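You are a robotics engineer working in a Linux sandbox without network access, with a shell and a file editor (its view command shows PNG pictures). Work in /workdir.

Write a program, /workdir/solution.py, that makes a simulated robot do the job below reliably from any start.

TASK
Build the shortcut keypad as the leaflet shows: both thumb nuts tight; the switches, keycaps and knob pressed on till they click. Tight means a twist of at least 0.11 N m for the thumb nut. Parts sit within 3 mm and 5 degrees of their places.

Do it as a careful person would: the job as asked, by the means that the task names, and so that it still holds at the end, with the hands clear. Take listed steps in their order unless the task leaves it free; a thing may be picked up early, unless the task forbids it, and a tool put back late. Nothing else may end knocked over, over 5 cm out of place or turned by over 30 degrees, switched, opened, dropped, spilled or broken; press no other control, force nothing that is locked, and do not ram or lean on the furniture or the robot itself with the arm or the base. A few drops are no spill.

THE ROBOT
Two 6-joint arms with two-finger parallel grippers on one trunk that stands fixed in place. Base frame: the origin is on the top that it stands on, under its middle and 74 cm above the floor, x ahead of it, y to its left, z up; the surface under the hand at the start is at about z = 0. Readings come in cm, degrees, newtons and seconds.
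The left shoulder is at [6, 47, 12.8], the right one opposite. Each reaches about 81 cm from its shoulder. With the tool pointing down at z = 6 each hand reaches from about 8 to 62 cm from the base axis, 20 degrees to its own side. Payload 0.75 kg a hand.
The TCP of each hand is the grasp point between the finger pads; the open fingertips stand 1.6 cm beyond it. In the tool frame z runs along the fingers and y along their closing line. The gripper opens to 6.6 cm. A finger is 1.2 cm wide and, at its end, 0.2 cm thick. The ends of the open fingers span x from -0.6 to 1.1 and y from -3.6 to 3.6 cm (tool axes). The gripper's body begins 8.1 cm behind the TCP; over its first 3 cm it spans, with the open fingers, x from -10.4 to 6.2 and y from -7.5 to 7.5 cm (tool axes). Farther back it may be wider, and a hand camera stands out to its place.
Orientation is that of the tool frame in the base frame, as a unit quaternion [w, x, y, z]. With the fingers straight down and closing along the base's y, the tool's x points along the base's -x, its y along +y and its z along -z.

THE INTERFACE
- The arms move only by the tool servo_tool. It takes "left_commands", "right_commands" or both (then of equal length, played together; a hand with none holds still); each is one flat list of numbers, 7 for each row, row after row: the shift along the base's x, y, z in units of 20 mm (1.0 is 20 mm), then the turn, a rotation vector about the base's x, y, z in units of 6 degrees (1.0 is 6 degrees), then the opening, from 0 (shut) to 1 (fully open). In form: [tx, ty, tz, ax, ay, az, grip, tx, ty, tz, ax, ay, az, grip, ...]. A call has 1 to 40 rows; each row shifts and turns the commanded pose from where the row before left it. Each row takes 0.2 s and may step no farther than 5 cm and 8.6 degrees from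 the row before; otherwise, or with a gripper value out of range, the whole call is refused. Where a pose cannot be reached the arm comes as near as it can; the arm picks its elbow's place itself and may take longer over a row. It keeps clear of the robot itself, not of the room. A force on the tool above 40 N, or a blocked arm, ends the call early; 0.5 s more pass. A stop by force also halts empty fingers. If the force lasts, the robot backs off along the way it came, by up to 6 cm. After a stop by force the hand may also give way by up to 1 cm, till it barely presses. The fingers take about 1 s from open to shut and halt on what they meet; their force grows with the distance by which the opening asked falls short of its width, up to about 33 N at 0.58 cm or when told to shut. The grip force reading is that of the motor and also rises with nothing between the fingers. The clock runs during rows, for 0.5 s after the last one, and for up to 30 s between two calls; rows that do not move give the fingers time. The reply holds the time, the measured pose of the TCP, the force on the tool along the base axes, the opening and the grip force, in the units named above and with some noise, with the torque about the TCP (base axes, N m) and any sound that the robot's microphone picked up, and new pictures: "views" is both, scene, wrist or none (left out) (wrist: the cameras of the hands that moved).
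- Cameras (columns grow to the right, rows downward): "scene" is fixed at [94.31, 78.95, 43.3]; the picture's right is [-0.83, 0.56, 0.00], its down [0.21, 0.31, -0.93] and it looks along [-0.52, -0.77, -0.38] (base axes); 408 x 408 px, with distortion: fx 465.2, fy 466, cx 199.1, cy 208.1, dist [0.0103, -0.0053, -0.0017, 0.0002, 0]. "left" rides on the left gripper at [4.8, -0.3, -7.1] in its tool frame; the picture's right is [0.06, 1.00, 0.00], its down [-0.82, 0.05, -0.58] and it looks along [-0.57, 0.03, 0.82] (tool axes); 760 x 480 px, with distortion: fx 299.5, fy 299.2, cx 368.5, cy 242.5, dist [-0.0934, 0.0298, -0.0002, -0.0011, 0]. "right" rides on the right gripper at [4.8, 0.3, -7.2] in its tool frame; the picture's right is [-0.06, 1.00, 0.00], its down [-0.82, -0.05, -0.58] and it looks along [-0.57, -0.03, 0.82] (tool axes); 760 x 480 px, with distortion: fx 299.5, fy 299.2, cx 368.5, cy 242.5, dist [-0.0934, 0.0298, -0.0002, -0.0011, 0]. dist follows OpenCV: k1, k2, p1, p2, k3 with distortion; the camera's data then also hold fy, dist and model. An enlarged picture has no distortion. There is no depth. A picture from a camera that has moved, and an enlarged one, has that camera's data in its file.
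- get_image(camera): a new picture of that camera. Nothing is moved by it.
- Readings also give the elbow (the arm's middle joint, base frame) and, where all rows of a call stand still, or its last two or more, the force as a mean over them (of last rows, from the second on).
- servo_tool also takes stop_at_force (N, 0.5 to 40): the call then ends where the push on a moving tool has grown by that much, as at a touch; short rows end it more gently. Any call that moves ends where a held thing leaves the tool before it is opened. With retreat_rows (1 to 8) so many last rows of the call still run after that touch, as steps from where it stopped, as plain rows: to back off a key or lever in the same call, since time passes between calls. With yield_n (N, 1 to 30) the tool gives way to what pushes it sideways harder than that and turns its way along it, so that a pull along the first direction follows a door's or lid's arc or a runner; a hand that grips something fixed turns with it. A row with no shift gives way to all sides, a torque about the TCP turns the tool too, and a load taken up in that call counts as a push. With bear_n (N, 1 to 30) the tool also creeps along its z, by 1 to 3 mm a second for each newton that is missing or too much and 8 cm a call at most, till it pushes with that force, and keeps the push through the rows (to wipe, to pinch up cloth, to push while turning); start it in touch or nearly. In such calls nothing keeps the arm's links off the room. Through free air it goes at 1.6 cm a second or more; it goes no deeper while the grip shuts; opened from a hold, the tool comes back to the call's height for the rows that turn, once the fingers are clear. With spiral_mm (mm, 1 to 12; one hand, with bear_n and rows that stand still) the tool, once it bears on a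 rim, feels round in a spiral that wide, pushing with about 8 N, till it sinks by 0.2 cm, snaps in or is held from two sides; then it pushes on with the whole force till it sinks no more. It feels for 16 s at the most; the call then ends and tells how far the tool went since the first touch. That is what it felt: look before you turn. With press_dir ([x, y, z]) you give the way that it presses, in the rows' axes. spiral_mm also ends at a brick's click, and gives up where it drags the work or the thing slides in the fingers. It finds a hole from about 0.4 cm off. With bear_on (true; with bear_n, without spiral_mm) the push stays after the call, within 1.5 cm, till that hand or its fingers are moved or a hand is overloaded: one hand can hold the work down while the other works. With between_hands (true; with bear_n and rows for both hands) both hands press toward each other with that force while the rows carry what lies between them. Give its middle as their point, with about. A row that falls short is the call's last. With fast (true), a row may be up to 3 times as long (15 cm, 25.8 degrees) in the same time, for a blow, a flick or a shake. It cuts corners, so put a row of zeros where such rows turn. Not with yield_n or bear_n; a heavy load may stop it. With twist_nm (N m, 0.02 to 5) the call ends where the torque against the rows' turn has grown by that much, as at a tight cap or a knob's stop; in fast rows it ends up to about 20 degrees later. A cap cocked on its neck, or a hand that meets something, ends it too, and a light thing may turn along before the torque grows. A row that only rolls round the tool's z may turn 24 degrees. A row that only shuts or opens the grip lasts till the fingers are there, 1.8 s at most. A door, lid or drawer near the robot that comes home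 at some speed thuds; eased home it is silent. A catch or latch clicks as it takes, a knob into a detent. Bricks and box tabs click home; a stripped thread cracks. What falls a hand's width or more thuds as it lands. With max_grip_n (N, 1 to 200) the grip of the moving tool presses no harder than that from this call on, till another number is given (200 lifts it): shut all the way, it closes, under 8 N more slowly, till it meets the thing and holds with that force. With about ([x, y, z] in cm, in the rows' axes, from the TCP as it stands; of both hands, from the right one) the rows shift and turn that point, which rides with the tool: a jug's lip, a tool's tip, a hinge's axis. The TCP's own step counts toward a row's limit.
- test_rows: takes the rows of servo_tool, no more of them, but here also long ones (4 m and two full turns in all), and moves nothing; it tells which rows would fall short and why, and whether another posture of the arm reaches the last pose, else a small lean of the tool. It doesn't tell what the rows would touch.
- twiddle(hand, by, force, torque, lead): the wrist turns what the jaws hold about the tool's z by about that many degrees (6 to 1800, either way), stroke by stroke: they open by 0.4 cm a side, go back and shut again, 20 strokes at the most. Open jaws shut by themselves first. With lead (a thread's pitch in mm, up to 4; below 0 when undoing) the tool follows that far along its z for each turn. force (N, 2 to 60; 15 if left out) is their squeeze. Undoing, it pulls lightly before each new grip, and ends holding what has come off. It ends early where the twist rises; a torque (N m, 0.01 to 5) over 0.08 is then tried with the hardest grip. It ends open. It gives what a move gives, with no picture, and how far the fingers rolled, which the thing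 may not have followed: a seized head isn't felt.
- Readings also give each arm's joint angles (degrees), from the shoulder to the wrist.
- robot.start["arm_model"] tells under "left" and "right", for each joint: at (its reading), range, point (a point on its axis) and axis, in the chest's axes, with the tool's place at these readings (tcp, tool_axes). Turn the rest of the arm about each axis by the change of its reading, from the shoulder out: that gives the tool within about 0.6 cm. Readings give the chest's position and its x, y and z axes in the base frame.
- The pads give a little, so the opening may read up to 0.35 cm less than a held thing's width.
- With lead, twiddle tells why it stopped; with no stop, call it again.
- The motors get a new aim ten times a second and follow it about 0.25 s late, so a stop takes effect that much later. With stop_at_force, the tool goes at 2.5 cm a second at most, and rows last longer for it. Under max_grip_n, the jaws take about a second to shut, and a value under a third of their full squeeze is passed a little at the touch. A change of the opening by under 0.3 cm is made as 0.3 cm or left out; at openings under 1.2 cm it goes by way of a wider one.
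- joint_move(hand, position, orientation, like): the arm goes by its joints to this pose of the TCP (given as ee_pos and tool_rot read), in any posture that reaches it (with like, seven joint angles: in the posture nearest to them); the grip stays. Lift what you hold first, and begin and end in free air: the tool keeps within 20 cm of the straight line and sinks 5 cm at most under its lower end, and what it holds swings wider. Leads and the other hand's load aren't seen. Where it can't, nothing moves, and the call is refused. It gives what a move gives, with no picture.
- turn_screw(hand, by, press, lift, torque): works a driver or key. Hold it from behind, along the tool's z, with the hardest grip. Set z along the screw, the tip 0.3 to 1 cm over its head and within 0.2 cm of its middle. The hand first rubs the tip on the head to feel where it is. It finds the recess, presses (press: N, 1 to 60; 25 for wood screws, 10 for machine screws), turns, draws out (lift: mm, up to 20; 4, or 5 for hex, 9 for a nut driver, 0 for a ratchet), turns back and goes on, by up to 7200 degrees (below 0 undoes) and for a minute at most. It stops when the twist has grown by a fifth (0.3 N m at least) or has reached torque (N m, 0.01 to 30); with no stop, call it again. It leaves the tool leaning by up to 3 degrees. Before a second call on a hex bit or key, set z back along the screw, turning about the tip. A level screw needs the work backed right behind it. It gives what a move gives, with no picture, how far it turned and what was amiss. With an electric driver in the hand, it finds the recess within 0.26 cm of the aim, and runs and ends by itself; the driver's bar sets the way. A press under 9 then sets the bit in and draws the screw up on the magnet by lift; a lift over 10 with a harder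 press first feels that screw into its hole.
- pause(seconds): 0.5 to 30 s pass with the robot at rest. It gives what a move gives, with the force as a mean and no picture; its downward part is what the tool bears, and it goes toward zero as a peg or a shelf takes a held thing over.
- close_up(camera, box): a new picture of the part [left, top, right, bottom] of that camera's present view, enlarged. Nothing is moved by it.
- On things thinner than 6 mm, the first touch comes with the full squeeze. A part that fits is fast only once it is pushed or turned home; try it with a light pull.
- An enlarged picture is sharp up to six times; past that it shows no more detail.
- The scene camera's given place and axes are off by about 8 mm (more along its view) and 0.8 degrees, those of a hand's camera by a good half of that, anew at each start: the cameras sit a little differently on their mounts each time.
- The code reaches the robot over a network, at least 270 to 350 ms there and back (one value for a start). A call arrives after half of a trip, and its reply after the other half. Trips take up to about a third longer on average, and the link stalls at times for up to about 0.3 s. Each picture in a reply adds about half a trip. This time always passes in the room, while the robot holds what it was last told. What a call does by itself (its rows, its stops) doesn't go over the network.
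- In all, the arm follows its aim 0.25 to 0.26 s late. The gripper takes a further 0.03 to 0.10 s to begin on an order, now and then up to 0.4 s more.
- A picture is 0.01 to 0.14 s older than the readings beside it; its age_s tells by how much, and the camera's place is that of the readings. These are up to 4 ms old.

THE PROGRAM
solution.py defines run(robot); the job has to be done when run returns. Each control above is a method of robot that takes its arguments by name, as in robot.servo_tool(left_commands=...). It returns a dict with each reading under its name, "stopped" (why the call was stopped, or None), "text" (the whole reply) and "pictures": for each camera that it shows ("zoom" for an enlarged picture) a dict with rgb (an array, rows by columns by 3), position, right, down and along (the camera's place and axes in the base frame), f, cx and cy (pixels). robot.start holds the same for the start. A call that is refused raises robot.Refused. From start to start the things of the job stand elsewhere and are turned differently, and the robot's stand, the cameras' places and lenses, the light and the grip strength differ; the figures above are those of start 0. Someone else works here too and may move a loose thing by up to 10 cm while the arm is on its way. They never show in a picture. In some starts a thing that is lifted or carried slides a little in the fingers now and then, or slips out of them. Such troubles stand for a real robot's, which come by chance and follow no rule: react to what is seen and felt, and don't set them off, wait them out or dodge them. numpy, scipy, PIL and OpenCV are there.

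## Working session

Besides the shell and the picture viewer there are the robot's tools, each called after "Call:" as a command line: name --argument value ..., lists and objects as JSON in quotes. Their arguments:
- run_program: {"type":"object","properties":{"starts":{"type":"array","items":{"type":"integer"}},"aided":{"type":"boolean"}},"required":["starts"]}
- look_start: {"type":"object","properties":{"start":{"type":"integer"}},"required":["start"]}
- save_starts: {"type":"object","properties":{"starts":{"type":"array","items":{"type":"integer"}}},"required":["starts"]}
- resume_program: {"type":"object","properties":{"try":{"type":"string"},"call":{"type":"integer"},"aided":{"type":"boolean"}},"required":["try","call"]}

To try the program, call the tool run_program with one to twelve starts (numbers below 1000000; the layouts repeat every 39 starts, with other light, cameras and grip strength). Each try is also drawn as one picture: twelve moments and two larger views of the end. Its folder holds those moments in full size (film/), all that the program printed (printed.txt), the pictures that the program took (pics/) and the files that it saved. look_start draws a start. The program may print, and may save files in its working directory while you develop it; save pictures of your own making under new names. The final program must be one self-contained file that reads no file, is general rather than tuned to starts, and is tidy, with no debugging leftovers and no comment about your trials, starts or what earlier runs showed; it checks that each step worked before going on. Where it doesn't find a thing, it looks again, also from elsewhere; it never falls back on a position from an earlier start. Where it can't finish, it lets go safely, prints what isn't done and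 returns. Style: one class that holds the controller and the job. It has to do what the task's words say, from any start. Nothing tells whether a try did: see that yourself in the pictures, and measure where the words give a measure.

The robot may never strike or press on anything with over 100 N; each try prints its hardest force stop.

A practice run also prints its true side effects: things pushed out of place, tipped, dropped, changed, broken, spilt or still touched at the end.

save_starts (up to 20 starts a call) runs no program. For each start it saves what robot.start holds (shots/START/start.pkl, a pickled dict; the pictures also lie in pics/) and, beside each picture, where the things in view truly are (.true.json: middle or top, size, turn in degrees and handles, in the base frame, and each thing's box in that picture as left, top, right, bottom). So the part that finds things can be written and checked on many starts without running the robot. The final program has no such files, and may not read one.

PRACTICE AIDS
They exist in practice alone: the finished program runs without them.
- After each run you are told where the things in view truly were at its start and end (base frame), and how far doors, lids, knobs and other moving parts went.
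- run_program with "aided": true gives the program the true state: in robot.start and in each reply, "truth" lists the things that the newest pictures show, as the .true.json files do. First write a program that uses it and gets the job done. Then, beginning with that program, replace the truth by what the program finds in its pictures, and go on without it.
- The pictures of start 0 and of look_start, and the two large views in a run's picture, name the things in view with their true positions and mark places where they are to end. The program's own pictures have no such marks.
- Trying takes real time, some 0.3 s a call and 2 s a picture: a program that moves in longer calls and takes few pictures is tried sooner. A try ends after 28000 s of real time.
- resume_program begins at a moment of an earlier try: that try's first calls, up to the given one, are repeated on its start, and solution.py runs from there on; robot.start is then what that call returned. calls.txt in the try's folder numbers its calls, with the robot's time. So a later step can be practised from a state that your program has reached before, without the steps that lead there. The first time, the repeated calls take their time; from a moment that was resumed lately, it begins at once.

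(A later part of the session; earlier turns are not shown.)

```bash
cd /workdir; wc -l src/*; ls runs | tail -20; cat dev/mk.sh
```

```text
    128 src/a_geometry.py
    106 src/b_shapes.py
    225 src/c_vision.py
     71 src/d_layout.py
     59 src/dev_hooks.py
    317 src/e_control.py
    683 src/f_job.py
      0 src/old
     99 src/x_log.py
   1688 total
031_start20
031_start27
031_start3
031_start4
031_start5
031_start6
031_start7
031_start8
032_start10
032_start11
032_start15
032_start16
032_start17
032_start18
032_start19
032_start21
032_start4
032_start5
032_start7
032_start9
#!/bin/bash
# usage: mk.sh ['python lines']  -> solution.py with dev hooks ;  mk.sh final -> clean file
cd /workdir/src
if [ "$1" = final ]; then cat [a-f]_*.py > ../solution.py; else (cat [a-f]_*.py dev_hooks.py x_log.py; printf '%s\n' "$@") > ../solution.py; fi
python3 -m py_compile ../solution.py && wc -l ../solution.pywc: src/old: Is a directory
```

```bash
cd /workdir; cat src/e_control.py
```

```text
# ---------------------------------------------------------------- the controller and the job

PLAY = np.radians([0.17, 0.95, 0.35, 0.17, 0.2, 0.17])
SCATTER = np.r_[[0.04] * 3, np.radians([0.2] * 3)]
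SETBACKS = (LookupError, RuntimeError)
LAYING, KEYING = 0, 3  # stages of the work; the two between them are the nuts
LONG_TILTS, SMALL_TILTS = (15, 25), (0, 12, 25)
CARRY_HEIGHT, LOOKOUT_HEIGHT = 6.0, 15.0
THREAD_START, NUT_PITCH, FREE_RUN = 2.93, 0.1, 1850
SEAT_TWIST, SNUG_TWIST = 0.13, 0.23  # N m as read, with the wrist's own friction
PROBES = [(0, 0), *circle(0.26, 0, sides=6)[[0, 3, 1, 4, 2, 5], :2], *circle(0.5, 0, sides=8)[[0, 3, 6, 1, 4, 7, 2, 5], :2]]
NUDGES = np.vstack([np.outer((KEY_PITCH, -KEY_PITCH), np.eye(6)[0]),
                    np.random.default_rng(0).normal(size=(22, 6)) * (0.5, 0.3, 0.5, 0.03, 0.04, 0.02)])


def part_spec(title, width, pinch, seat, hover, probe=None, blocked=None, top=None, rest=TRAY_FLOOR, period=90):
    """How a part is handled.

    The fingers close on width, with their tips at pinch over its underside. Its underside waits at hover over the
    bench, is lowered to probe, stays above blocked if it has missed, and ends at seat. A part that clicks is
    pressed at top. It lies at rest on its tray, and looks the same again when turned by period (0 if round).
    """
    return Record(**locals())


PARTS = dict(
    case=part_spec('case', 5.38, 0.7, 0, 0, rest=0, period=360),
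    weight=part_spec('brass weight', 1.6, 0.45, 0.42, 1.3, period=180),
    board=part_spec('board', 4.26, -0.5, 1.6, 3.6, 2.55, 2.88, rest=1.32, period=360),
    plate=part_spec('switch plate', 5.39, -0.4, 1.8, 3.6, 2.55, 2.88, rest=1.2, period=360),
    nut=part_spec('thumb nut', 2.44, 0.42, PLATE_TOP, 3.6, 2.6, 3.08, period=0),
    switch=part_spec('key switch', 1.56, 0.55, 1.82, 2.65, 1.8, 2.23, top=1.5),
    knob=part_spec('knob', 2.38, 0.35, 2.6, 3.8, 3.0, 3.28, top=1.7, period=0),
    **{colour: part_spec(f'{colour} keycap', 1.77, 0.25, 2.98, 3.7, 2.85, 3.23, top=1.17) for colour in KEYS})
STEPS = [('weight', 0, 0), ('board', 0, 0), ('plate', 0, 0), *(('nut', x, y) for x, y in STUDS),
         *(('switch', x, 0) for x in KEYS.values()), *((colour, x, 0) for colour, x in KEYS.items()), ('knob', DIAL, 0)]


def alone(name):
    return [(SHAPES[name], np.eye(4))]


def is_part(view, name, found):
    """Whether a fit shows this part and no shadow. A switch and a nut are both dark, but only the switch has a red middle."""
    if found.share < 0.6 or found.count < (45 if PARTS[name].period > 90 else 10):
        return False
    samples = found.samples
    inside, outside = (painted(view, samples, (samples.at + gap * samples.normal)[:, None]) for gap in (-2.5, 3))
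    if name in ('switch', 'nut'):
        red = lookup(paint_map(view, 'red'), project(view, carry(found.pose, oblong(0.4, 0.4, 1.3)))[None]).mean() > 0.3
        return np.median((inside - outside)[~samples.crease]) > 0.5 and red == (name == 'switch')
    return name == 'plate' or inside.mean() > 0.55


def shows_case(found):
    return found.count > 25 and found.share > (0.45 if found.count > 70 else 0.55)


class KeypadBuilder:
    def __init__(self, robot):
        self.robot, self.reply = robot, robot.start
        self.arms = {name: self.new_arm(name) for name in ('left', 'right')}
        self.left, self.right = self.arms.values()
        self.leaflet = flat(34, 21, 0, 90)  # a cautious stand-in till the leaflet has been seen
        self.case, self.case_lost, self.stage = None, False, None
        self.stray, self.stray_seen, self.clicked = None, False, False
        self.mounted, self.started, self.probes, self.shunned = [], {}, None, []

    # ------------------------------------------------------------ readings

    def new_arm(self, name):
        shoulder = np.add(self.reply['chest position'], self.reply['arm_model'][name]['point'][1])
        arm = Record(name=name, shoulder=shoulder, side=np.sign(shoulder[1]), grip=1.0, twist=np.zeros(3), lift=0.0,
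                     seen_from=None, load=None, tray=None, parked=False,
                     play=np.r_[PLAY, np.zeros(6)], doubt=np.diag(np.r_[PLAY / 3, np.radians([0.1] * 6), [0] * 6] ** 2))
        self.forget_aim(arm, 0.2)
        view = view_of(self.reply['pictures'][name])
        arm.camera = Record(lens=view.lens, dist=view.dist, size=view.size)
        arm.eye = self.find_fingers(view, inv(view.pose) @ self.read(arm), self.opening(arm))
        return arm

    def call(self, control, **arguments):
        try:
            reply = getattr(self.robot, control)(**arguments)
        except self.robot.Refused as refusal:
            for arm in self.arms.values():
                self.forget_aim(arm)
            raise RuntimeError(f'a call was refused ({refusal})') from refusal
        self.clicked |= any(sound in str(reply.get('heard')) for sound in ('snap', 'click'))
        self.reply = {**self.reply, **reply}
        return self.reply

    def read(self, arm):
        w, x, y, z = self.reply[arm.name + '_tool_rot']
        return pose(self.reply[arm.name + '_ee_pos'], Rotation.from_quat([x, y, z, w]).as_matrix())

    def opening(self, arm):
        return self.reply[arm.name + '_opening']

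    @staticmethod
    def heading(arm, frame):
        x, y, _ = frame[:3, 3] - arm.shoulder
        return np.degrees(np.arctan2(y, x))

    def corrected(self, arm, frame, sense=1):
        """Where the tool truly is at a reading (or, with sense -1, what is read at a true pose)."""
        twist = flat(yaw=self.heading(arm, frame))[:3, :3] @ arm.twist
        return pose(frame[:3, 3] + sense * arm.lift * UP, turn(sense * twist) @ frame[:3, :3])

    def tool(self, arm):
        return self.corrected(arm, self.read(arm))

    # ------------------------------------------------------------ moving

    def forget_aim(self, arm, shift=0.6):
        """The commanded pose is only known to lie near the reading; the next moves tell where."""
        arm.aim = self.read(arm)
        arm.doubt[12:], arm.doubt[:, 12:] = 0, 0
        arm.doubt[12:, 12:] = np.diag(np.r_[[shift] * 3, np.radians([1.0] * 3)] ** 2)

    def waypoints(self, arm, start, goal, pace):
        """Poses along the straight line, easing in and out, rolling the way that the wrist allows."""
        ends = []
        for frame in (start, goal):
            tilt = righting(-frame[:3, 2])
            heading = self.heading(arm, frame)
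            ends.append(np.r_[frame[:3, 3], tilt, heading + wrap(yaw_of(turn(tilt) @ frame[:3, :3] @ DOWN) - heading)])
        change = ends[1] - ends[0]
        angle = np.hypot(np.degrees(norm(change[3:6])), change[6])
        count = int(max(norm(change[:3]) / pace, angle / 7, 2 * norm(change[:3]) ** 0.5 - 1.5)) + 1
        speed = np.minimum(np.minimum(np.arange(1, count + 3), np.arange(count + 2, 0, -1)) ** 1.5, 4)
        states = ends[0] + (np.cumsum(speed) / speed.sum())[:, None] * change
        return [pose(state[:3], turn(-state[3:6]) @ facing(state[6])) for state in states]

    def send(self, arm, aims):
        """Plays a list of commanded poses, splitting steps that are too long."""
        rows = []
        for aim in aims:
            shift, twist = aim[:3, 3] - arm.aim[:3, 3], np.degrees(turn_of(aim[:3, :3] @ arm.aim[:3, :3].T))
            count = int(max(norm(shift) / 4.9, norm(twist) / 8.5)) + 1
            rows += [[*(shift / 2 / count), *(twist / 6 / count), arm.grip]] * count
            arm.aim = aim
        for first in range(0, len(rows), 40):
            if self.play_rows(arm, rows[first:first + 40]):
                self.forget_aim(arm)
                raise RuntimeError(f"the {arm.name} hand was stopped ({self.reply['stopped']})")
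            if arm.load and not self.is_holding(arm):
                self.forget_aim(arm)
                raise RuntimeError(f'the {PARTS[arm.load.name].title} slipped out of the fingers')

    def play_rows(self, arm, rows, **options):
        arm.parked = False
        return self.call('servo_tool', **{arm.name + '_commands': np.ravel(rows).tolist()}, **options)['stopped']

    def is_holding(self, arm):
        return abs(self.opening(arm) - PARTS[arm.load.name].width + 0.1) < 0.42

    def move(self, arm, *goals, pace=2.5, touching=False):
        """Moves the tool through these true poses, leading each joint by the play that its friction causes."""
        start = self.read(arm)
        first = joints = joints_for(arm.shoulder, start)
        sense, aims = np.zeros(6), []
        for goal in goals:
            goal = self.corrected(arm, goal, -1)
            for waypoint in self.waypoints(arm, start, goal, pace):
                wanted = joints_for(arm.shoulder, waypoint)
                sense = np.where(np.abs(wanted - joints) > 2e-5, np.sign(wanted - joints), sense)
                joints = wanted
                aims.append(chain(arm.shoulder, joints + sense * arm.play[:6] - arm.play[6:])[0])
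            start = goal
        eased = aims[-1] if touching else chain(arm.shoulder, joints - arm.play[6:])[0]
        self.send(arm, aims + aims[-1:] * 2 + [eased])
        miss = between(start, self.read(arm))
        if touching:
            return
        if norm(miss[:3]) > 3 or norm(miss[3:]) > 0.12:
            self.forget_aim(arm)
        else:
            self.learn_play(arm, first, sense, aims[-1])

    def travel(self, arm, goal, height):
        """Moves to a pose, crossing with the fingertips at least so high."""
        start = self.tool(arm)
        ends = [raised(frame, max(height - carry(frame, UP * FINGERTIP)[2], 0)) for frame in (start, goal)]
        if norm((goal - start)[:2, 3]) < 1 and norm(between(start, goal)[3:]) < 0.1:
            ends = []
        self.move(arm, *(frame for frame, end in zip(ends, (start, goal)) if frame[2, 3] > end[2, 3] + 0.3), goal)

    def roll(self, arm, angle, step, lead=0.0, **options):
        """Turns the tool about its own axis, clockwise from above, sinking by lead for each turn. Gives the angle made."""
        count, axis, wrist = int(np.ceil(abs(angle) / step)), arm.aim[:3, 2], arm.name + '_joint angles'
        before = self.reply[wrist][-1]
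        row = [*(axis * lead * angle / 720 / count), *(axis * angle / 6 / count), arm.grip]
        stopped = self.play_rows(arm, [row] * count, **options)
        made = arm.side * (before - self.reply[wrist][-1])
        arm.aim = arm.aim @ flat(0, 0, lead * angle / 360, angle)
        if stopped:
            self.forget_aim(arm, 0.3)
        return made

    def learn_play(self, arm, before, sense, aim):
        """A Kalman filter on each joint's play and droop, and on the error of the commanded pose as reckoned."""
        tool = self.read(arm)
        joints = joints_for(arm.shoulder, tool)
        travel = np.degrees(norm((joints - before)[1:5]))
        drift = np.radians([0.003, 0.015, 0.008, 0.003, 0.003, 0.003, 0.008, 0.025, 0.02, 0.02, 0.02, 0.015])
        arm.doubt[:12, :12] += np.diag(drift ** 2) * (1 + travel)
        per_pose = inv(chain(arm.shoulder, joints)[1])
        moved = (sense != 0) & ((np.abs(joints - before) > np.radians(0.08)) | (PLAY < np.radians(0.25)))
        slopes = np.c_[-np.diag(sense), np.eye(6), per_pose[:, :3], per_pose[:, 3:] @ tool[:3, :3]][moved]
        surprise = (joints - joints_for(arm.shoulder, aim))[moved] - slopes[:, :12] @ arm.play
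        noise = (per_pose * SCATTER ** 2 @ per_pose.T + np.eye(6) * np.radians(0.07) ** 2)[np.ix_(moved, moved)]
        gain = arm.doubt @ slopes.T @ inv(slopes @ arm.doubt @ slopes.T + noise)
        change = gain @ surprise
        arm.doubt -= gain @ slopes @ arm.doubt
        arm.play += change[:12]
        arm.play[:6] = np.clip(arm.play[:6], PLAY / 3, PLAY * 2)
        arm.aim = pose(arm.aim[:3, 3] + change[12:15], arm.aim[:3, :3] @ turn(change[15:]))

    def settle(self, arm, goal, tolerance=0.1, tries=6, span=1.0, height=0.15):
        """Moves till the readings put the tool, and what reaches span from it, at the goal.

        The arm scatters by about half a millimetre, so a fine tolerance is met by trying again, ever more leniently.
        """
        for attempt in range(tries + 1):
            tool = self.tool(arm)
            miss = goal[:3, :3].T @ (carry(tool, UP * FINGERTIP) - carry(goal, UP * FINGERTIP))
            twist = turn_of(tool[:3, :3] @ goal[:3, :3].T)
            shift = goal[:3, :3] @ miss
            worst = max(np.hypot(norm(shift[:2]), 1.5 * span * twist[2]) / tolerance, abs(shift[2]) / height, norm(twist) / 0.02)
            if worst < 1 + (attempt / tries) ** 2:
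                return True
            if attempt < tries:
                kept = twist * (1, 1, 0) * min(1, 0.007 / (norm(twist[:2]) + 1e-9)) * (norm(shift) < 1.5)
                self.move(arm, pose(goal[:3, 3], turn(kept) @ goal[:3, :3]), pace=1.5)
        return False

    def set_opening(self, arm, width):
        arm.grip = float(np.clip(width / FULL_OPENING, 0, 1))
        self.send(arm, [arm.aim] * 2)

    def park(self, arm):
        if not arm.parked:
            self.travel(arm, pinching((42, 36 * arm.side, LOOKOUT_HEIGHT), 0), LOOKOUT_HEIGHT - 2)
            arm.parked = True

    def make_way_for(self, arm):
        self.park(self.left if arm is self.right else self.right)

    def spare(self, arm, tools):
        return leeway(arm.shoulder, self.leaflet, tools)

    # ------------------------------------------------------------ seeing

    @staticmethod
    def find_fingers(view, guess, opening):
        """The tool's pose in its camera's frame, from the fingers' outlines."""
        spread, fingers, fits = np.array([0.5, 0.5, 0.7, 0.4, 0.4, 0.4]), jaws(np.eye(4), opening), []
        for farther in np.arange(-3, 4) * 0.06:
            start = pose(guess[:3, 3] * (1 + farther), guess[:3, :3])
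            rough = fit(view, fingers, start, spread, search=36, reaches=(16, 12, 8, 5), prior=guess)
            fits.append(fit(view, fingers, rough.pose, spread, reaches=(5, 3, 2), prior=guess))
        return max(fits, key=lambda found: found.share).pose

    def look(self, arm, around=None, width=None):
        """A picture from a hand's camera, enlarged to a field so many cm wide around a point if one is given."""
        if around is None:
            view = view_of(self.call('get_image', camera=arm.name)['pictures'][arm.name])
        else:
            whole, size = arm.camera, arm.camera.size
            point = carry(arm.eye @ inv(self.tool(arm)), [around])
            half = size / 2 * np.clip(width * whole.lens[0, 0] / point[0, 2] / size[0], 0.2, 0.9)
            middle = np.clip(project(whole, point)[0], half, size - half)
            box = [int(value) for value in (*(middle - half), *(middle + half))]
            view = view_of(self.call('close_up', camera=arm.name, box=box)['pictures']['zoom'])
        view.arm, view.reading = arm, self.read(arm)
        view.blockers = jaws(arm.eye, self.opening(arm))
        view.pose = self.corrected(arm, view.reading) @ inv(arm.eye)
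        return view

    def level(self, view, group, guess, slack=1.0, others=()):
        """Fits a large thing that lies flat, and corrects the hand's tilt and height by it."""
        arm = view.arm
        doubt = 3.0
        if arm.seen_from is not None:
            change = between(arm.seen_from, view.reading)
            tilted = np.degrees(norm(arm.seen_from[:3, 2] - view.reading[:3, 2]))
            doubt = min(doubt, 0.3 + 0.03 * norm(change[:3]) + 0.05 * tilted + 0.3 * abs(change[5]))
        found = self.locate(view, group, guess, np.array([slack, slack, 0.25 * doubt, doubt, doubt, 4 * slack]), others, 24)
        found.levelled = found.share > 0.55 and found.count > 40
        if found.levelled:
            tool = self.corrected(arm, view.reading)
            twist = turn(righting(found.place[:3, 2])) @ tool[:3, :3] @ view.reading[:3, :3].T
            arm.twist = flat(yaw=-self.heading(arm, tool))[:3, :3] @ turn_of(twist)
            arm.lift += guess[2, 3] - (self.corrected(arm, view.reading) @ inv(arm.eye) @ found.pose)[2, 3]
            arm.seen_from = view.reading
            view.pose = self.corrected(arm, view.reading) @ inv(arm.eye)
            found.place = view.pose @ found.pose
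        return found

    @staticmethod
    def locate(view, group, guess, spread, others=(), restarts=0):
        """Fits a group near its guessed place in the room, starting anew nearby while much of it is unconfirmed."""
        to_camera = inv(view.pose)
        start = to_camera @ guess
        search = np.clip(2 * max(spread[:3]) * view.lens[0, 0] / norm(start[:3, 3]), 6, 120)
        reaches = [reach for reach in (30, 20, 12, 8) if reach < 0.7 * search] + [5, 3, 2.5, 2]
        others = view.blockers + [(shape, to_camera @ place) for shape, place in others]
        found = fit(view, group, start, np.array(spread), others, search, reaches)
        for nudge in NUDGES[:restarts]:
            if 0.3 < found.share < 0.92:
                wider = np.maximum(spread, (1, 1, 0.5, 2, 2, 4))
                other = fit(view, group, stepped(found.pose, nudge), wider, others, 0, (8, 5, 3, 2.5, 2), start)
                found = other if other.count > 1.04 * found.count and other.share > found.share else found
        found.place = view.pose @ found.pose
        return found
```

```bash
cd /workdir; sed -n 1,360p src/f_job.py
```

```text
    # ------------------------------------------------------------ finding things

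    def body(self):
        """The case with the long part that lies uppermost in it, covered here and there by the small parts."""
        layers = [(SHAPES[name] if name in ('board', 'plate') else hiding(SHAPES[name]), flat(x, y, PARTS[name].seat))
                  for name, x, y in self.mounted]
        return alone('case') + layers[:3][-1:] + layers[3:]

    def placed(self, group):
        return [(shape, self.case @ at) for shape, at in group]

    def fittings(self):
        """The small parts that are mounted, as they stand in the room."""
        return self.placed(self.body()[2:])

    def lookouts(self, arm, target, yaw):
        """Up to four poses from which a hand's camera sees all round a point, the first looking toward about yaw."""
        poses = []
        for aside in (0, -35, 35, -70, 70, -110, 110, -145, 145, 180):
            options = [pinching(carry(flat(*target[:2], 0, yaw + aside), (-back, 0, LOOKOUT_HEIGHT)), yaw + aside, tilt)
                       for back, tilt in ((3, 20), (8, 20), (8, 0), (13, 0), (19, 0), (25, 0))]
            poses += [option for option in options if self.spare(arm, option) > 1.5][:1]
        return poses[:4]

    def best_match(self, view, group, spots, spread):
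        """Of some scanned spots, the place where the picture confirms most of a large thing, or None."""
        fits = [self.locate(view, group, spot, spread, restarts=10) for spot in spots[:5]]
        found = max(fits, key=lambda found: found.share ** 2 * found.count, default=None)
        sure = found and found.count > 60 and found.share > (0.6 if found.count > 180 else 0.72) and max(found.doubt[:2]) < 0.5
        return levelled(found.place, 0) if sure else None

    def spot_large(self, view, group, near, radius):
        """Scans a picture for a large thing on the bench and levels the hand by it. Gives its place, or None."""
        spots = scan(view, group, near[:3, 3], radius, np.arange(-60, 61, 6) + yaw_of(near), 1.0)
        spots = [spot for spot in spots if off_leaflet(self.leaflet, spot[:3, 3]) > 0 or self.left.tray is None]
        place = self.best_match(view, group, spots, (1.5, 1.5, 0.7, 3, 3, 6))
        if place is not None:
            found = self.level(view, group, place, 1.5)
            return levelled(found.place, 0) if found.levelled else None
        return None

    def find_large(self, arm, title, group, near, yaw):
        self.make_way_for(arm)
        arm.grip = 1.0
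        for lookout in self.lookouts(arm, near[:3, 3], yaw):
            self.travel(arm, lookout, LOOKOUT_HEIGHT)
            place = self.spot_large(self.look(arm), group, near, 22)
            if place is not None:
                return place
        raise LookupError(f'the {title} is nowhere to be seen')

    def find_case(self):
        arm = min(self.arms.values(), key=lambda arm: norm(arm.shoulder - self.case[:3, 3]))
        self.case = self.find_large(arm, 'case', self.body(), self.case, -70 * arm.side)
        self.case_lost = False

    def find_leaflet(self):
        for x, y in ((36, 17), (36, 27), (33, 20)):
            self.travel(self.left, pinching((x, y, LOOKOUT_HEIGHT + 2), 0, 28), LOOKOUT_HEIGHT)
            view = self.look(self.left)
            self.level(view, alone('tray'), self.left.tray)
            spots = scan(view, alone('leaflet'), (x - 6, y, 0), 16, np.arange(60, 121, 5), 1.0)
            place = self.best_match(view, alone('leaflet'), spots, (1, 1, 0.1, 0.7, 0.7, 3))
            if place is not None:
                return place
        raise LookupError('the leaflet is nowhere to be seen')

    def square_up(self, arm):
        """Corrects a hand's heading by how far its tray seems to shift when the hand moves."""
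        start = self.tool(arm)
        self.move(arm, pose(flat(yaw=self.heading(arm, start))[:3, 0] * -14) @ start)
        found = self.level(self.look(arm), alone('tray'), arm.tray, 1.0)
        way, slip = (self.tool(arm) - start)[:3, 3], (found.place - arm.tray)[:3, 3]
        angle = np.cross(way, slip)[2] / (way @ way)
        if found.levelled and abs(angle) < 0.15 and abs(way @ slip) < 0.06 * (way @ way):
            arm.twist[2] += angle
            arm.tray = levelled(self.tool(arm) @ inv(arm.eye) @ found.pose, 0)

    def survey(self):
        """Finds the trays, the leaflet and the case: roughly with the fixed camera, then well with the hands."""
        scene = view_of(self.robot.start['pictures']['scene'])

        def roughly(name, y):
            spots = scan(scene, alone(name), (48, y, 0), 24, np.arange(42, 139, 6), 1.0)
            return spots[0] if spots else flat(48, y, 0, 90)

        self.case = roughly('case', 0)
        for arm in (self.right, self.left):
            arm.tray = self.find_large(arm, 'tray', alone('tray'), roughly('tray', 28 * arm.side), 90 * arm.side)
            self.square_up(arm)
        self.leaflet = self.find_leaflet()
        self.find_case()

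    def is_on_case(self, point):
        return (np.abs(carry(inv(self.case), point)[:2]) < (10.2, 2.7)).all()

    def rest_height(self, name, point):
        """How high a loose part's underside lies at a point: on a tray, on the case or on the bench."""
        if self.is_on_case(point):
            return PLATE_TOP if len(self.mounted) >= 3 else PARTS[name].seat
        return PARTS[name].rest if any(off_tray(arm.tray, point) < 0 for arm in self.arms.values()) else 0.0

    def spot_part(self, view, name, near, radius):
        """Scans a picture for a loose part. Of several alike, gives the nearest to the point scanned about."""
        part, places = PARTS[name], []
        long, reference = part.period > 90, yaw_of(view.arm.tray)
        yaws = reference + (np.arange(-60, 61, 5) if long else (-30, 0, 30) if part.period else np.zeros(1))
        hidden = self.placed(self.body()) if near[2] < 1.5 and not long else self.fittings()
        for spot in scan(view, alone(name), near, radius, yaws, 0.6 if long else 0.35):
            spread = (0.6, 0.6, 0.3, 1, 1, 3 if long else 15 if part.period else 0.01)
            found = self.locate(view, alone(name), spot, spread, hidden)
            if is_part(view, name, found) and off_leaflet(self.leaflet, found.place[:3, 3]) > 1:
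                height = self.rest_height(name, found.place[:3, 3])
                eye, seen = view.pose[:3, 3], found.place[:3, 3]
                yaw = reference + wrap(yaw_of(found.place) - reference, part.period or 1e-9)
                place = flat(*(eye + (seen - eye) * (height - eye[2]) / (seen - eye)[2]), yaw)
                rank = norm(place[:2, 3] - near[:2]) if name in ('switch', 'nut') else -found.share * found.count
                if all(norm((self.case @ flat(x, y) - place)[:2, 3]) > 1.6 for other, x, y in self.mounted if other == name):
                    places.append((rank, place))
        return min(places, key=lambda option: option[0])[1] if places else None

    def find_part(self, arm, name):
        """Looks for a loose part where the last one was lost, if one was, and on and about the hand's tray."""
        self.make_way_for(arm)
        if self.stray_seen:
            self.stray_seen = False
            return self.stray
        arm.grip, searches = 1.0, []
        if self.stray is not None:
            searches = [(self.stray[:3, 3], lookout) for lookout in self.lookouts(arm, self.stray[:3, 3], 90 * arm.side)[:3]]
        searches += [(None, lookout) for lookout in self.lookouts(arm, arm.tray[:3, 3], 90 * arm.side)]
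        self.stray = None
        for stray, lookout in searches:
            self.travel(arm, lookout, LOOKOUT_HEIGHT - 4)
            view = self.look(arm)
            if stray is None:
                found = self.level(view, alone('tray'), arm.tray, 1.5)
                place = levelled(found.place, 0) if found.levelled else self.spot_large(view, alone('tray'), arm.tray, 14)
                arm.tray = arm.tray if place is None else place
            middles = [(*arm.tray[:2, 3], PARTS[name].rest)] if stray is None else [
                (*stray[:2], height) for height in (self.rest_height(name, self.case[:3, 3]), 0.2)]
            for middle in middles:
                place = self.spot_part(view, name, np.array(middle), 22 if stray is None else 15)
                if place is not None:
                    return place
        raise LookupError(f'no loose {PARTS[name].title} is to be seen')

    def inspect(self, arm, name, place, slack, view=None):
        """Measures a part near its expected place, with an enlarged picture if it is small."""
        part, view = PARTS[name], view or self.look(arm)
        swing = 0.01 if not part.period else 3 if part.period > 90 else 6
        found = self.locate(view, alone(name), place, (slack, slack, 0.3, 1, 1, swing), self.fittings())
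        if part.period <= 90 and found.share > 0.5:
            view = self.look(arm, found.place[:3, 3], 7.5)
            found = self.locate(view, alone(name), found.place, (0.1, 0.1, 0.3, 0.7, 0.7, swing / 2), self.fittings())
        if found.share < 0.5:
            raise LookupError(f'the {part.title} is not where it was expected')
        return found.place

    def refit_load(self, view, slack):
        """Finds the held part between the fingers, where it may have slid or swung."""
        arm, load = view.arm, view.arm.load
        part = PARTS[load.name]
        spread = np.array([slack, 0.05, slack, 1, 12 * slack, 1 if part.period else 0.01])
        guess = arm.eye @ load.at
        search = 2 * slack * view.lens[0, 0] / norm(guess[:3, 3])
        found = fit(view, alone(load.name), guess, spread, view.blockers, search)
        if part.period <= 90:
            unmoved = fit(view, alone(load.name), guess, spread * (0.3, 0.5, 0.1, 0.3, 0.1, 0.7), view.blockers, 0.3 * search)
            found = found if found.count > 1.12 * unmoved.count else unmoved
        if found.share > 0.45:
            load.at = inv(arm.eye) @ found.pose
        return found.share > 0.45

    def check_load(self, view, slack):
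        if not (self.refit_load(view, slack) or self.refit_load(view, 0.7)):
            raise RuntimeError(f'the {PARTS[view.arm.load.name].title} sits askew in the fingers')

    def check_load_closely(self, arm):
        self.check_load(self.look(arm, carry(self.tool(arm) @ arm.load.at, UP * 0.7), 7.5), 0.3)

    def sight(self, arm, slack, extra=()):
        """Measures the case, and the held part above it."""
        if arm.load and not PARTS[arm.load.name].period:
            self.check_load_closely(arm)
        view = self.look(arm)
        if arm.load:
            if PARTS[arm.load.name].period:
                self.check_load(view, 0.15)
            view.blockers.append((SHAPES[arm.load.name], arm.eye @ arm.load.at))
        for allowed in (slack, 2.0):
            found = self.level(view, self.body() + list(extra), self.case, allowed)
            if shows_case(found):
                self.case = levelled(found.place, 0)
                return view
        self.case_lost = True
        raise LookupError('the case is not where it was expected')

    # ------------------------------------------------------------ bringing the case within reach

    def best_tilt(self, arm, places, points, yaw, tilts):
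        """The most that an arm has to spare at all of some points on the case, with any one of some tilts."""
        return np.max([np.min([self.spare(arm, places @ pinching(point, yaw, tilt)) for point in points], 0).clip(None, 3.5)
                       - 0.03 * (tilt - tilts[0]) for tilt in tilts], 0)

    def spare_round(self, arm, places, stud, yaws):
        """What an upright hand has to spare over a stud while it faces each of these ways."""
        spots = np.broadcast_to(np.eye(4), places.shape).copy()
        spots[..., :3, 3] = (places @ flat(*stud, 2.8))[..., :3, 3]
        return np.array([self.spare(arm, spots @ pinching((0, 0, 0), yaw, 0, ROLL_AXIS)) for yaw in yaws])

    def nut_options(self, places, stud):
        """(spare, the hand that turns the nut, x): with an x, the left hand passes the nut on by way of the plate there."""
        def placing(arm, point, tilt):
            return self.spare(arm, places @ pinching((*point, PLATE_TOP + 2), 0, tilt)) + 0.5

        strokes = {name: minimum_filter1d(self.spare_round(arm, places, stud, range(0, 360, 30)), 6, axis=0, mode='wrap').max(0)
                   for name, arm in self.arms.items()}
        direct = placing(self.left, stud, SMALL_TILTS[-1])
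        options = [(np.minimum(strokes[name], direct).clip(None, 3.5) - 0.1 * (arm is self.right), arm, None)
                   for name, arm in self.arms.items()]
        for x in (3.0, 0.6, -1.8, -4.2):
            passed = [placing(self.left, (x, 0), SMALL_TILTS[-1]), placing(self.right, (x, 0), 0), placing(self.right, stud, 0)]
            options.append((np.min([strokes['right'], *passed], 0).clip(None, 3.5) - 0.5, self.right, x))
        return options

    def comfort(self, places, stage):
        """What the arms have to spare for a stage of the work, with the case at these places."""
        if stage == LAYING:
            return self.best_tilt(self.right, places, ((0, 0, 1), (0, -4, 5), (0, 4, 5)), 180, LONG_TILTS)
        if stage < KEYING:
            return np.max([option[0] for option in self.nut_options(places, STUDS[stage - 1])], 0)
        points = ((KEYS['red'], 0, 2.5), (KEYS['red'] - 1, 0, CARRY_HEIGHT), (DIAL, 0, 3))
        return np.minimum(self.best_tilt(self.left, places, points, 0, SMALL_TILTS[:2]),
                          self.best_tilt(self.left, places, points, 0, SMALL_TILTS[2:]))

    def gaps(self, places):
        """How far the case stays from the leaflet and the end of the work area, and from the trays."""
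        rim = spread_out(places, CASE_RIM)
        bounds = np.minimum(off_leaflet(self.leaflet, rim), self.left.tray[1, 3] + 11 - rim[..., 1])
        return bounds.min(-1), np.min([off_tray(arm.tray, rim).min(-1) for arm in self.arms.values()], 0)

    def case_grips(self, stage):
        """(arm, x, grasp) for the ways to hold the case. Once it is screwed together the left hand may lift it by its middle."""
        holds = [(arm, x, tilt) for arm in self.arms.values() for x, tilt in ((2.5, 18), (4.5, 18), (6.5, 20), (8, 25))]
        holds += [(self.left, 0, 20)] * (stage == KEYING)
        return [(arm, x, pinching((arm.side * x, 0, PARTS['case'].pinch), 90 - 90 * arm.side, tilt)) for arm, x, tilt in holds]

    def route(self, stage, least):
        """The first leg of the way to where the case suits a stage best, or None if it gains too little comfort there.

        A leg is an arm, its grasp, the places that the case passes, and how high it is held.
        """
        places, holds = bench_grid(self.leaflet), self.case_grips(stage)
        bounds, trays = self.gaps(places)
        apart = norm(places[..., :2, 3] - self.case[:2, 3], axis=-1) + 10 * norm(places[..., :2, 0] - self.case[:2, 0], axis=-1)
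        start = np.unravel_index(apart.argmin(), apart.shape)
        aloft, reach = trays < min(0.7, trays[start]), np.full((len(holds), *apart.shape), -np.inf)
        for layer, (arm, x, grasp) in zip(reach, holds):
            free = (bounds >= min(0.7, bounds[start])) & (~aloft | (x == 0))
            layer[free] = self.spare(arm, places[free] @ grasp)
        skew, gap = np.abs(BENCH_TURNS).clip(None, 45), np.minimum(bounds, trays)
        cramp = sum(np.clip(2.5 - room, 0, 2.5) ** 2 for room in (bounds, trays, reach)) - 0.3 * trays.clip(None, 0)
        barred = np.where(reach > -0.5, 0, np.inf)
        fees = barred + 60 * np.maximum(1.2 - reach, 0) + np.reshape([25 + x for _, x, _ in holds], (-1, 1, 1, 1))
        costs = travel_costs(barred + 1 + skew / 15 + cramp, fees, start)
        cells = np.argwhere(np.isfinite(costs.min(0)) & (gap > 1) & (apart > apart[start]))
        price = (costs.min(0) + 40 * np.maximum(2 - gap, 0) ** 2 + skew)[tuple(cells.T)]
        for later in range(stage, KEYING + 1):
            lack = np.maximum(3 - self.comfort(places[tuple(cells.T)], later), 0)
            price += 100 * lack ** 2 if later == stage else np.minimum(12 * lack ** 2, 40)
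            order = np.argsort(price)[:2000]
            cells, price = cells[order], price[order]
        if not len(cells) or self.comfort(places[tuple(cells[0])], stage) < least:
            return None
        hold, way = first_leg(costs, fees, start, tuple(cells[0]))
        arm, _, grasp = holds[hold]
        return arm, grasp, places[way], 3.5 if aloft[way].any() else 0.3

    def bring_case(self, stage):
        """Moves the case till the arms can do this stage of the work on it with ease."""
        enough = 0.5 if stage == self.stage else 2.2
        for _ in range(5):
            now = self.comfort(self.case, stage)
            leg = self.route(stage, now + 0.7) if now < enough else None
            if leg is None:
                break
            self.shift_case(*leg)
        if self.comfort(self.case, stage) < -0.5:
            raise RuntimeError('there is no room to work on the case')
        self.stage = stage

    def shift_case(self, arm, grasp, way, height):
        """Slides or carries the case along a way."""
        self.make_way_for(arm)
        arm.grip, expected = 1.0, self.case
        for above in (8, 4):
            self.travel(arm, raised(self.case, above) @ grasp, 8)
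            self.sight(arm, 1.0)
        if norm(between(expected, self.case)[:3]) > 2.5:
            return
        self.settle(arm, raised(self.case, 2.2) @ grasp, 0.2, height=0.4)
        self.settle(arm, self.case @ grasp, 0.2, 3, height=0.25)
        self.clasp(arm, 'case', self.case)
        self.settle(arm, raised(self.case, height) @ inv(arm.load.at), 0.4, 3, height=0.5)
        for last in way[::-1][:-1:3][::-1]:
            self.move(arm, raised(last, height) @ inv(arm.load.at), pace=1.5)
            self.case = levelled(self.tool(arm) @ arm.load.at, 0)
        self.settle(arm, raised(last, 0.2) @ inv(arm.load.at), 0.3, 2, height=0.5)
        self.move(arm, raised(last, -0.1) @ inv(arm.load.at), pace=1, touching=True)
        self.case = levelled(self.tool(arm) @ arm.load.at, 0)
        self.release(arm, 6)
        self.sight(arm, 1.0)

    # ------------------------------------------------------------ taking and leaving parts

    def finger_room(self, tool, width):
        """How far the opened fingertips stay from the trays' rims, and from the case or from what stands on it."""
        tips = carry(tool, [(x, side * (width / 2 + 0.8), FINGERTIP) for x in (-0.15, 0.8) for side in (-1, 1)])
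        gaps = [np.abs(off_tray(arm.tray, tips) + 0.3).min() - 0.4 for arm in self.arms.values()]
        local = carry(inv(self.case), tips)
        if local[:, 2].min() < PLATE_TOP:
            return min(*gaps, (np.abs(local[:, :2]) - (10.2, 2.7)).max(1).min() - 0.7)
        standing = [*STUDS, (DIAL, 0), *((x, y) for _, x, y in self.mounted[3:])]
        others = [spot for spot in standing if norm(local.mean(0)[:2] - spot) > 1]
        return norm(local[:, None, :2] - others, axis=2).min() - 1.2

    def choose_grasp(self, arm, name, place, seats):
        """A part's place, turned as its symmetry allows, and the tool's pose in it that suits that place and its seats."""
        part, options = PARTS[name], []
        long = part.period > 90
        ways = [(180, tilt) for tilt in LONG_TILTS] if long else [(0, tilt) for tilt in SMALL_TILTS] + [(180, 0)]
        for (yaw, tilt), angle in product(ways, range(0, 360, 360 if long else part.period or 30)):
            turned = place @ flat(yaw=angle)
            dip = 0 if long else 0.4 * np.sin(np.radians(tilt))
            grasp = pinching(UP * max(part.pinch + dip, 0.2 - place[2, 3]), yaw, tilt)
            spare = min(self.spare(arm, frame @ grasp) for frame in (turned, raised(turned, 5), *seats))
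            outward = arm.side * (carry(turned @ grasp, (-10.4, 0, -8.1))[1] - arm.tray[1, 3]) - 13
            merit = min(spare, 3) + 4 * min(spare, 0) - 0.03 * tilt - 0.1 * (yaw > 0) - 0.6 * (angle > 0) - 0.1 * max(outward, 0)
            if not long:
                merit += 6 * min(self.finger_room(turned @ grasp, part.width) - 0.3, 0)
                merit -= 4 * sum(abs(wrap(yaw_of(turned) - blocked, 180)) < 20 for blocked in self.shunned)
            options.append((merit, turned, grasp))
        return max(options, key=lambda option: option[0])[1:]

    def clasp(self, arm, name, place):
        self.set_opening(arm, 0)
        arm.load = Record(name=name, at=inv(self.tool(arm)) @ place, source=place)
        if not self.is_holding(arm):
            raise RuntimeError(f'the fingers missed the {PARTS[name].title}')

    def release(self, arm, rise):
        """Opens the fingers a little wider than what they hold and lifts them clear."""
        load, arm.load = arm.load, None
        self.set_opening(arm, PARTS[load.name].width + 1.2)
        self.move(arm, raised(self.tool(arm), rise))

    def pick(self, arm, name, place, grasp):
        """Closes in on a part, measuring it on the way down, takes it and lifts it."""
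        part, rest, self.stray = PARTS[name], place[2, 3], place
```

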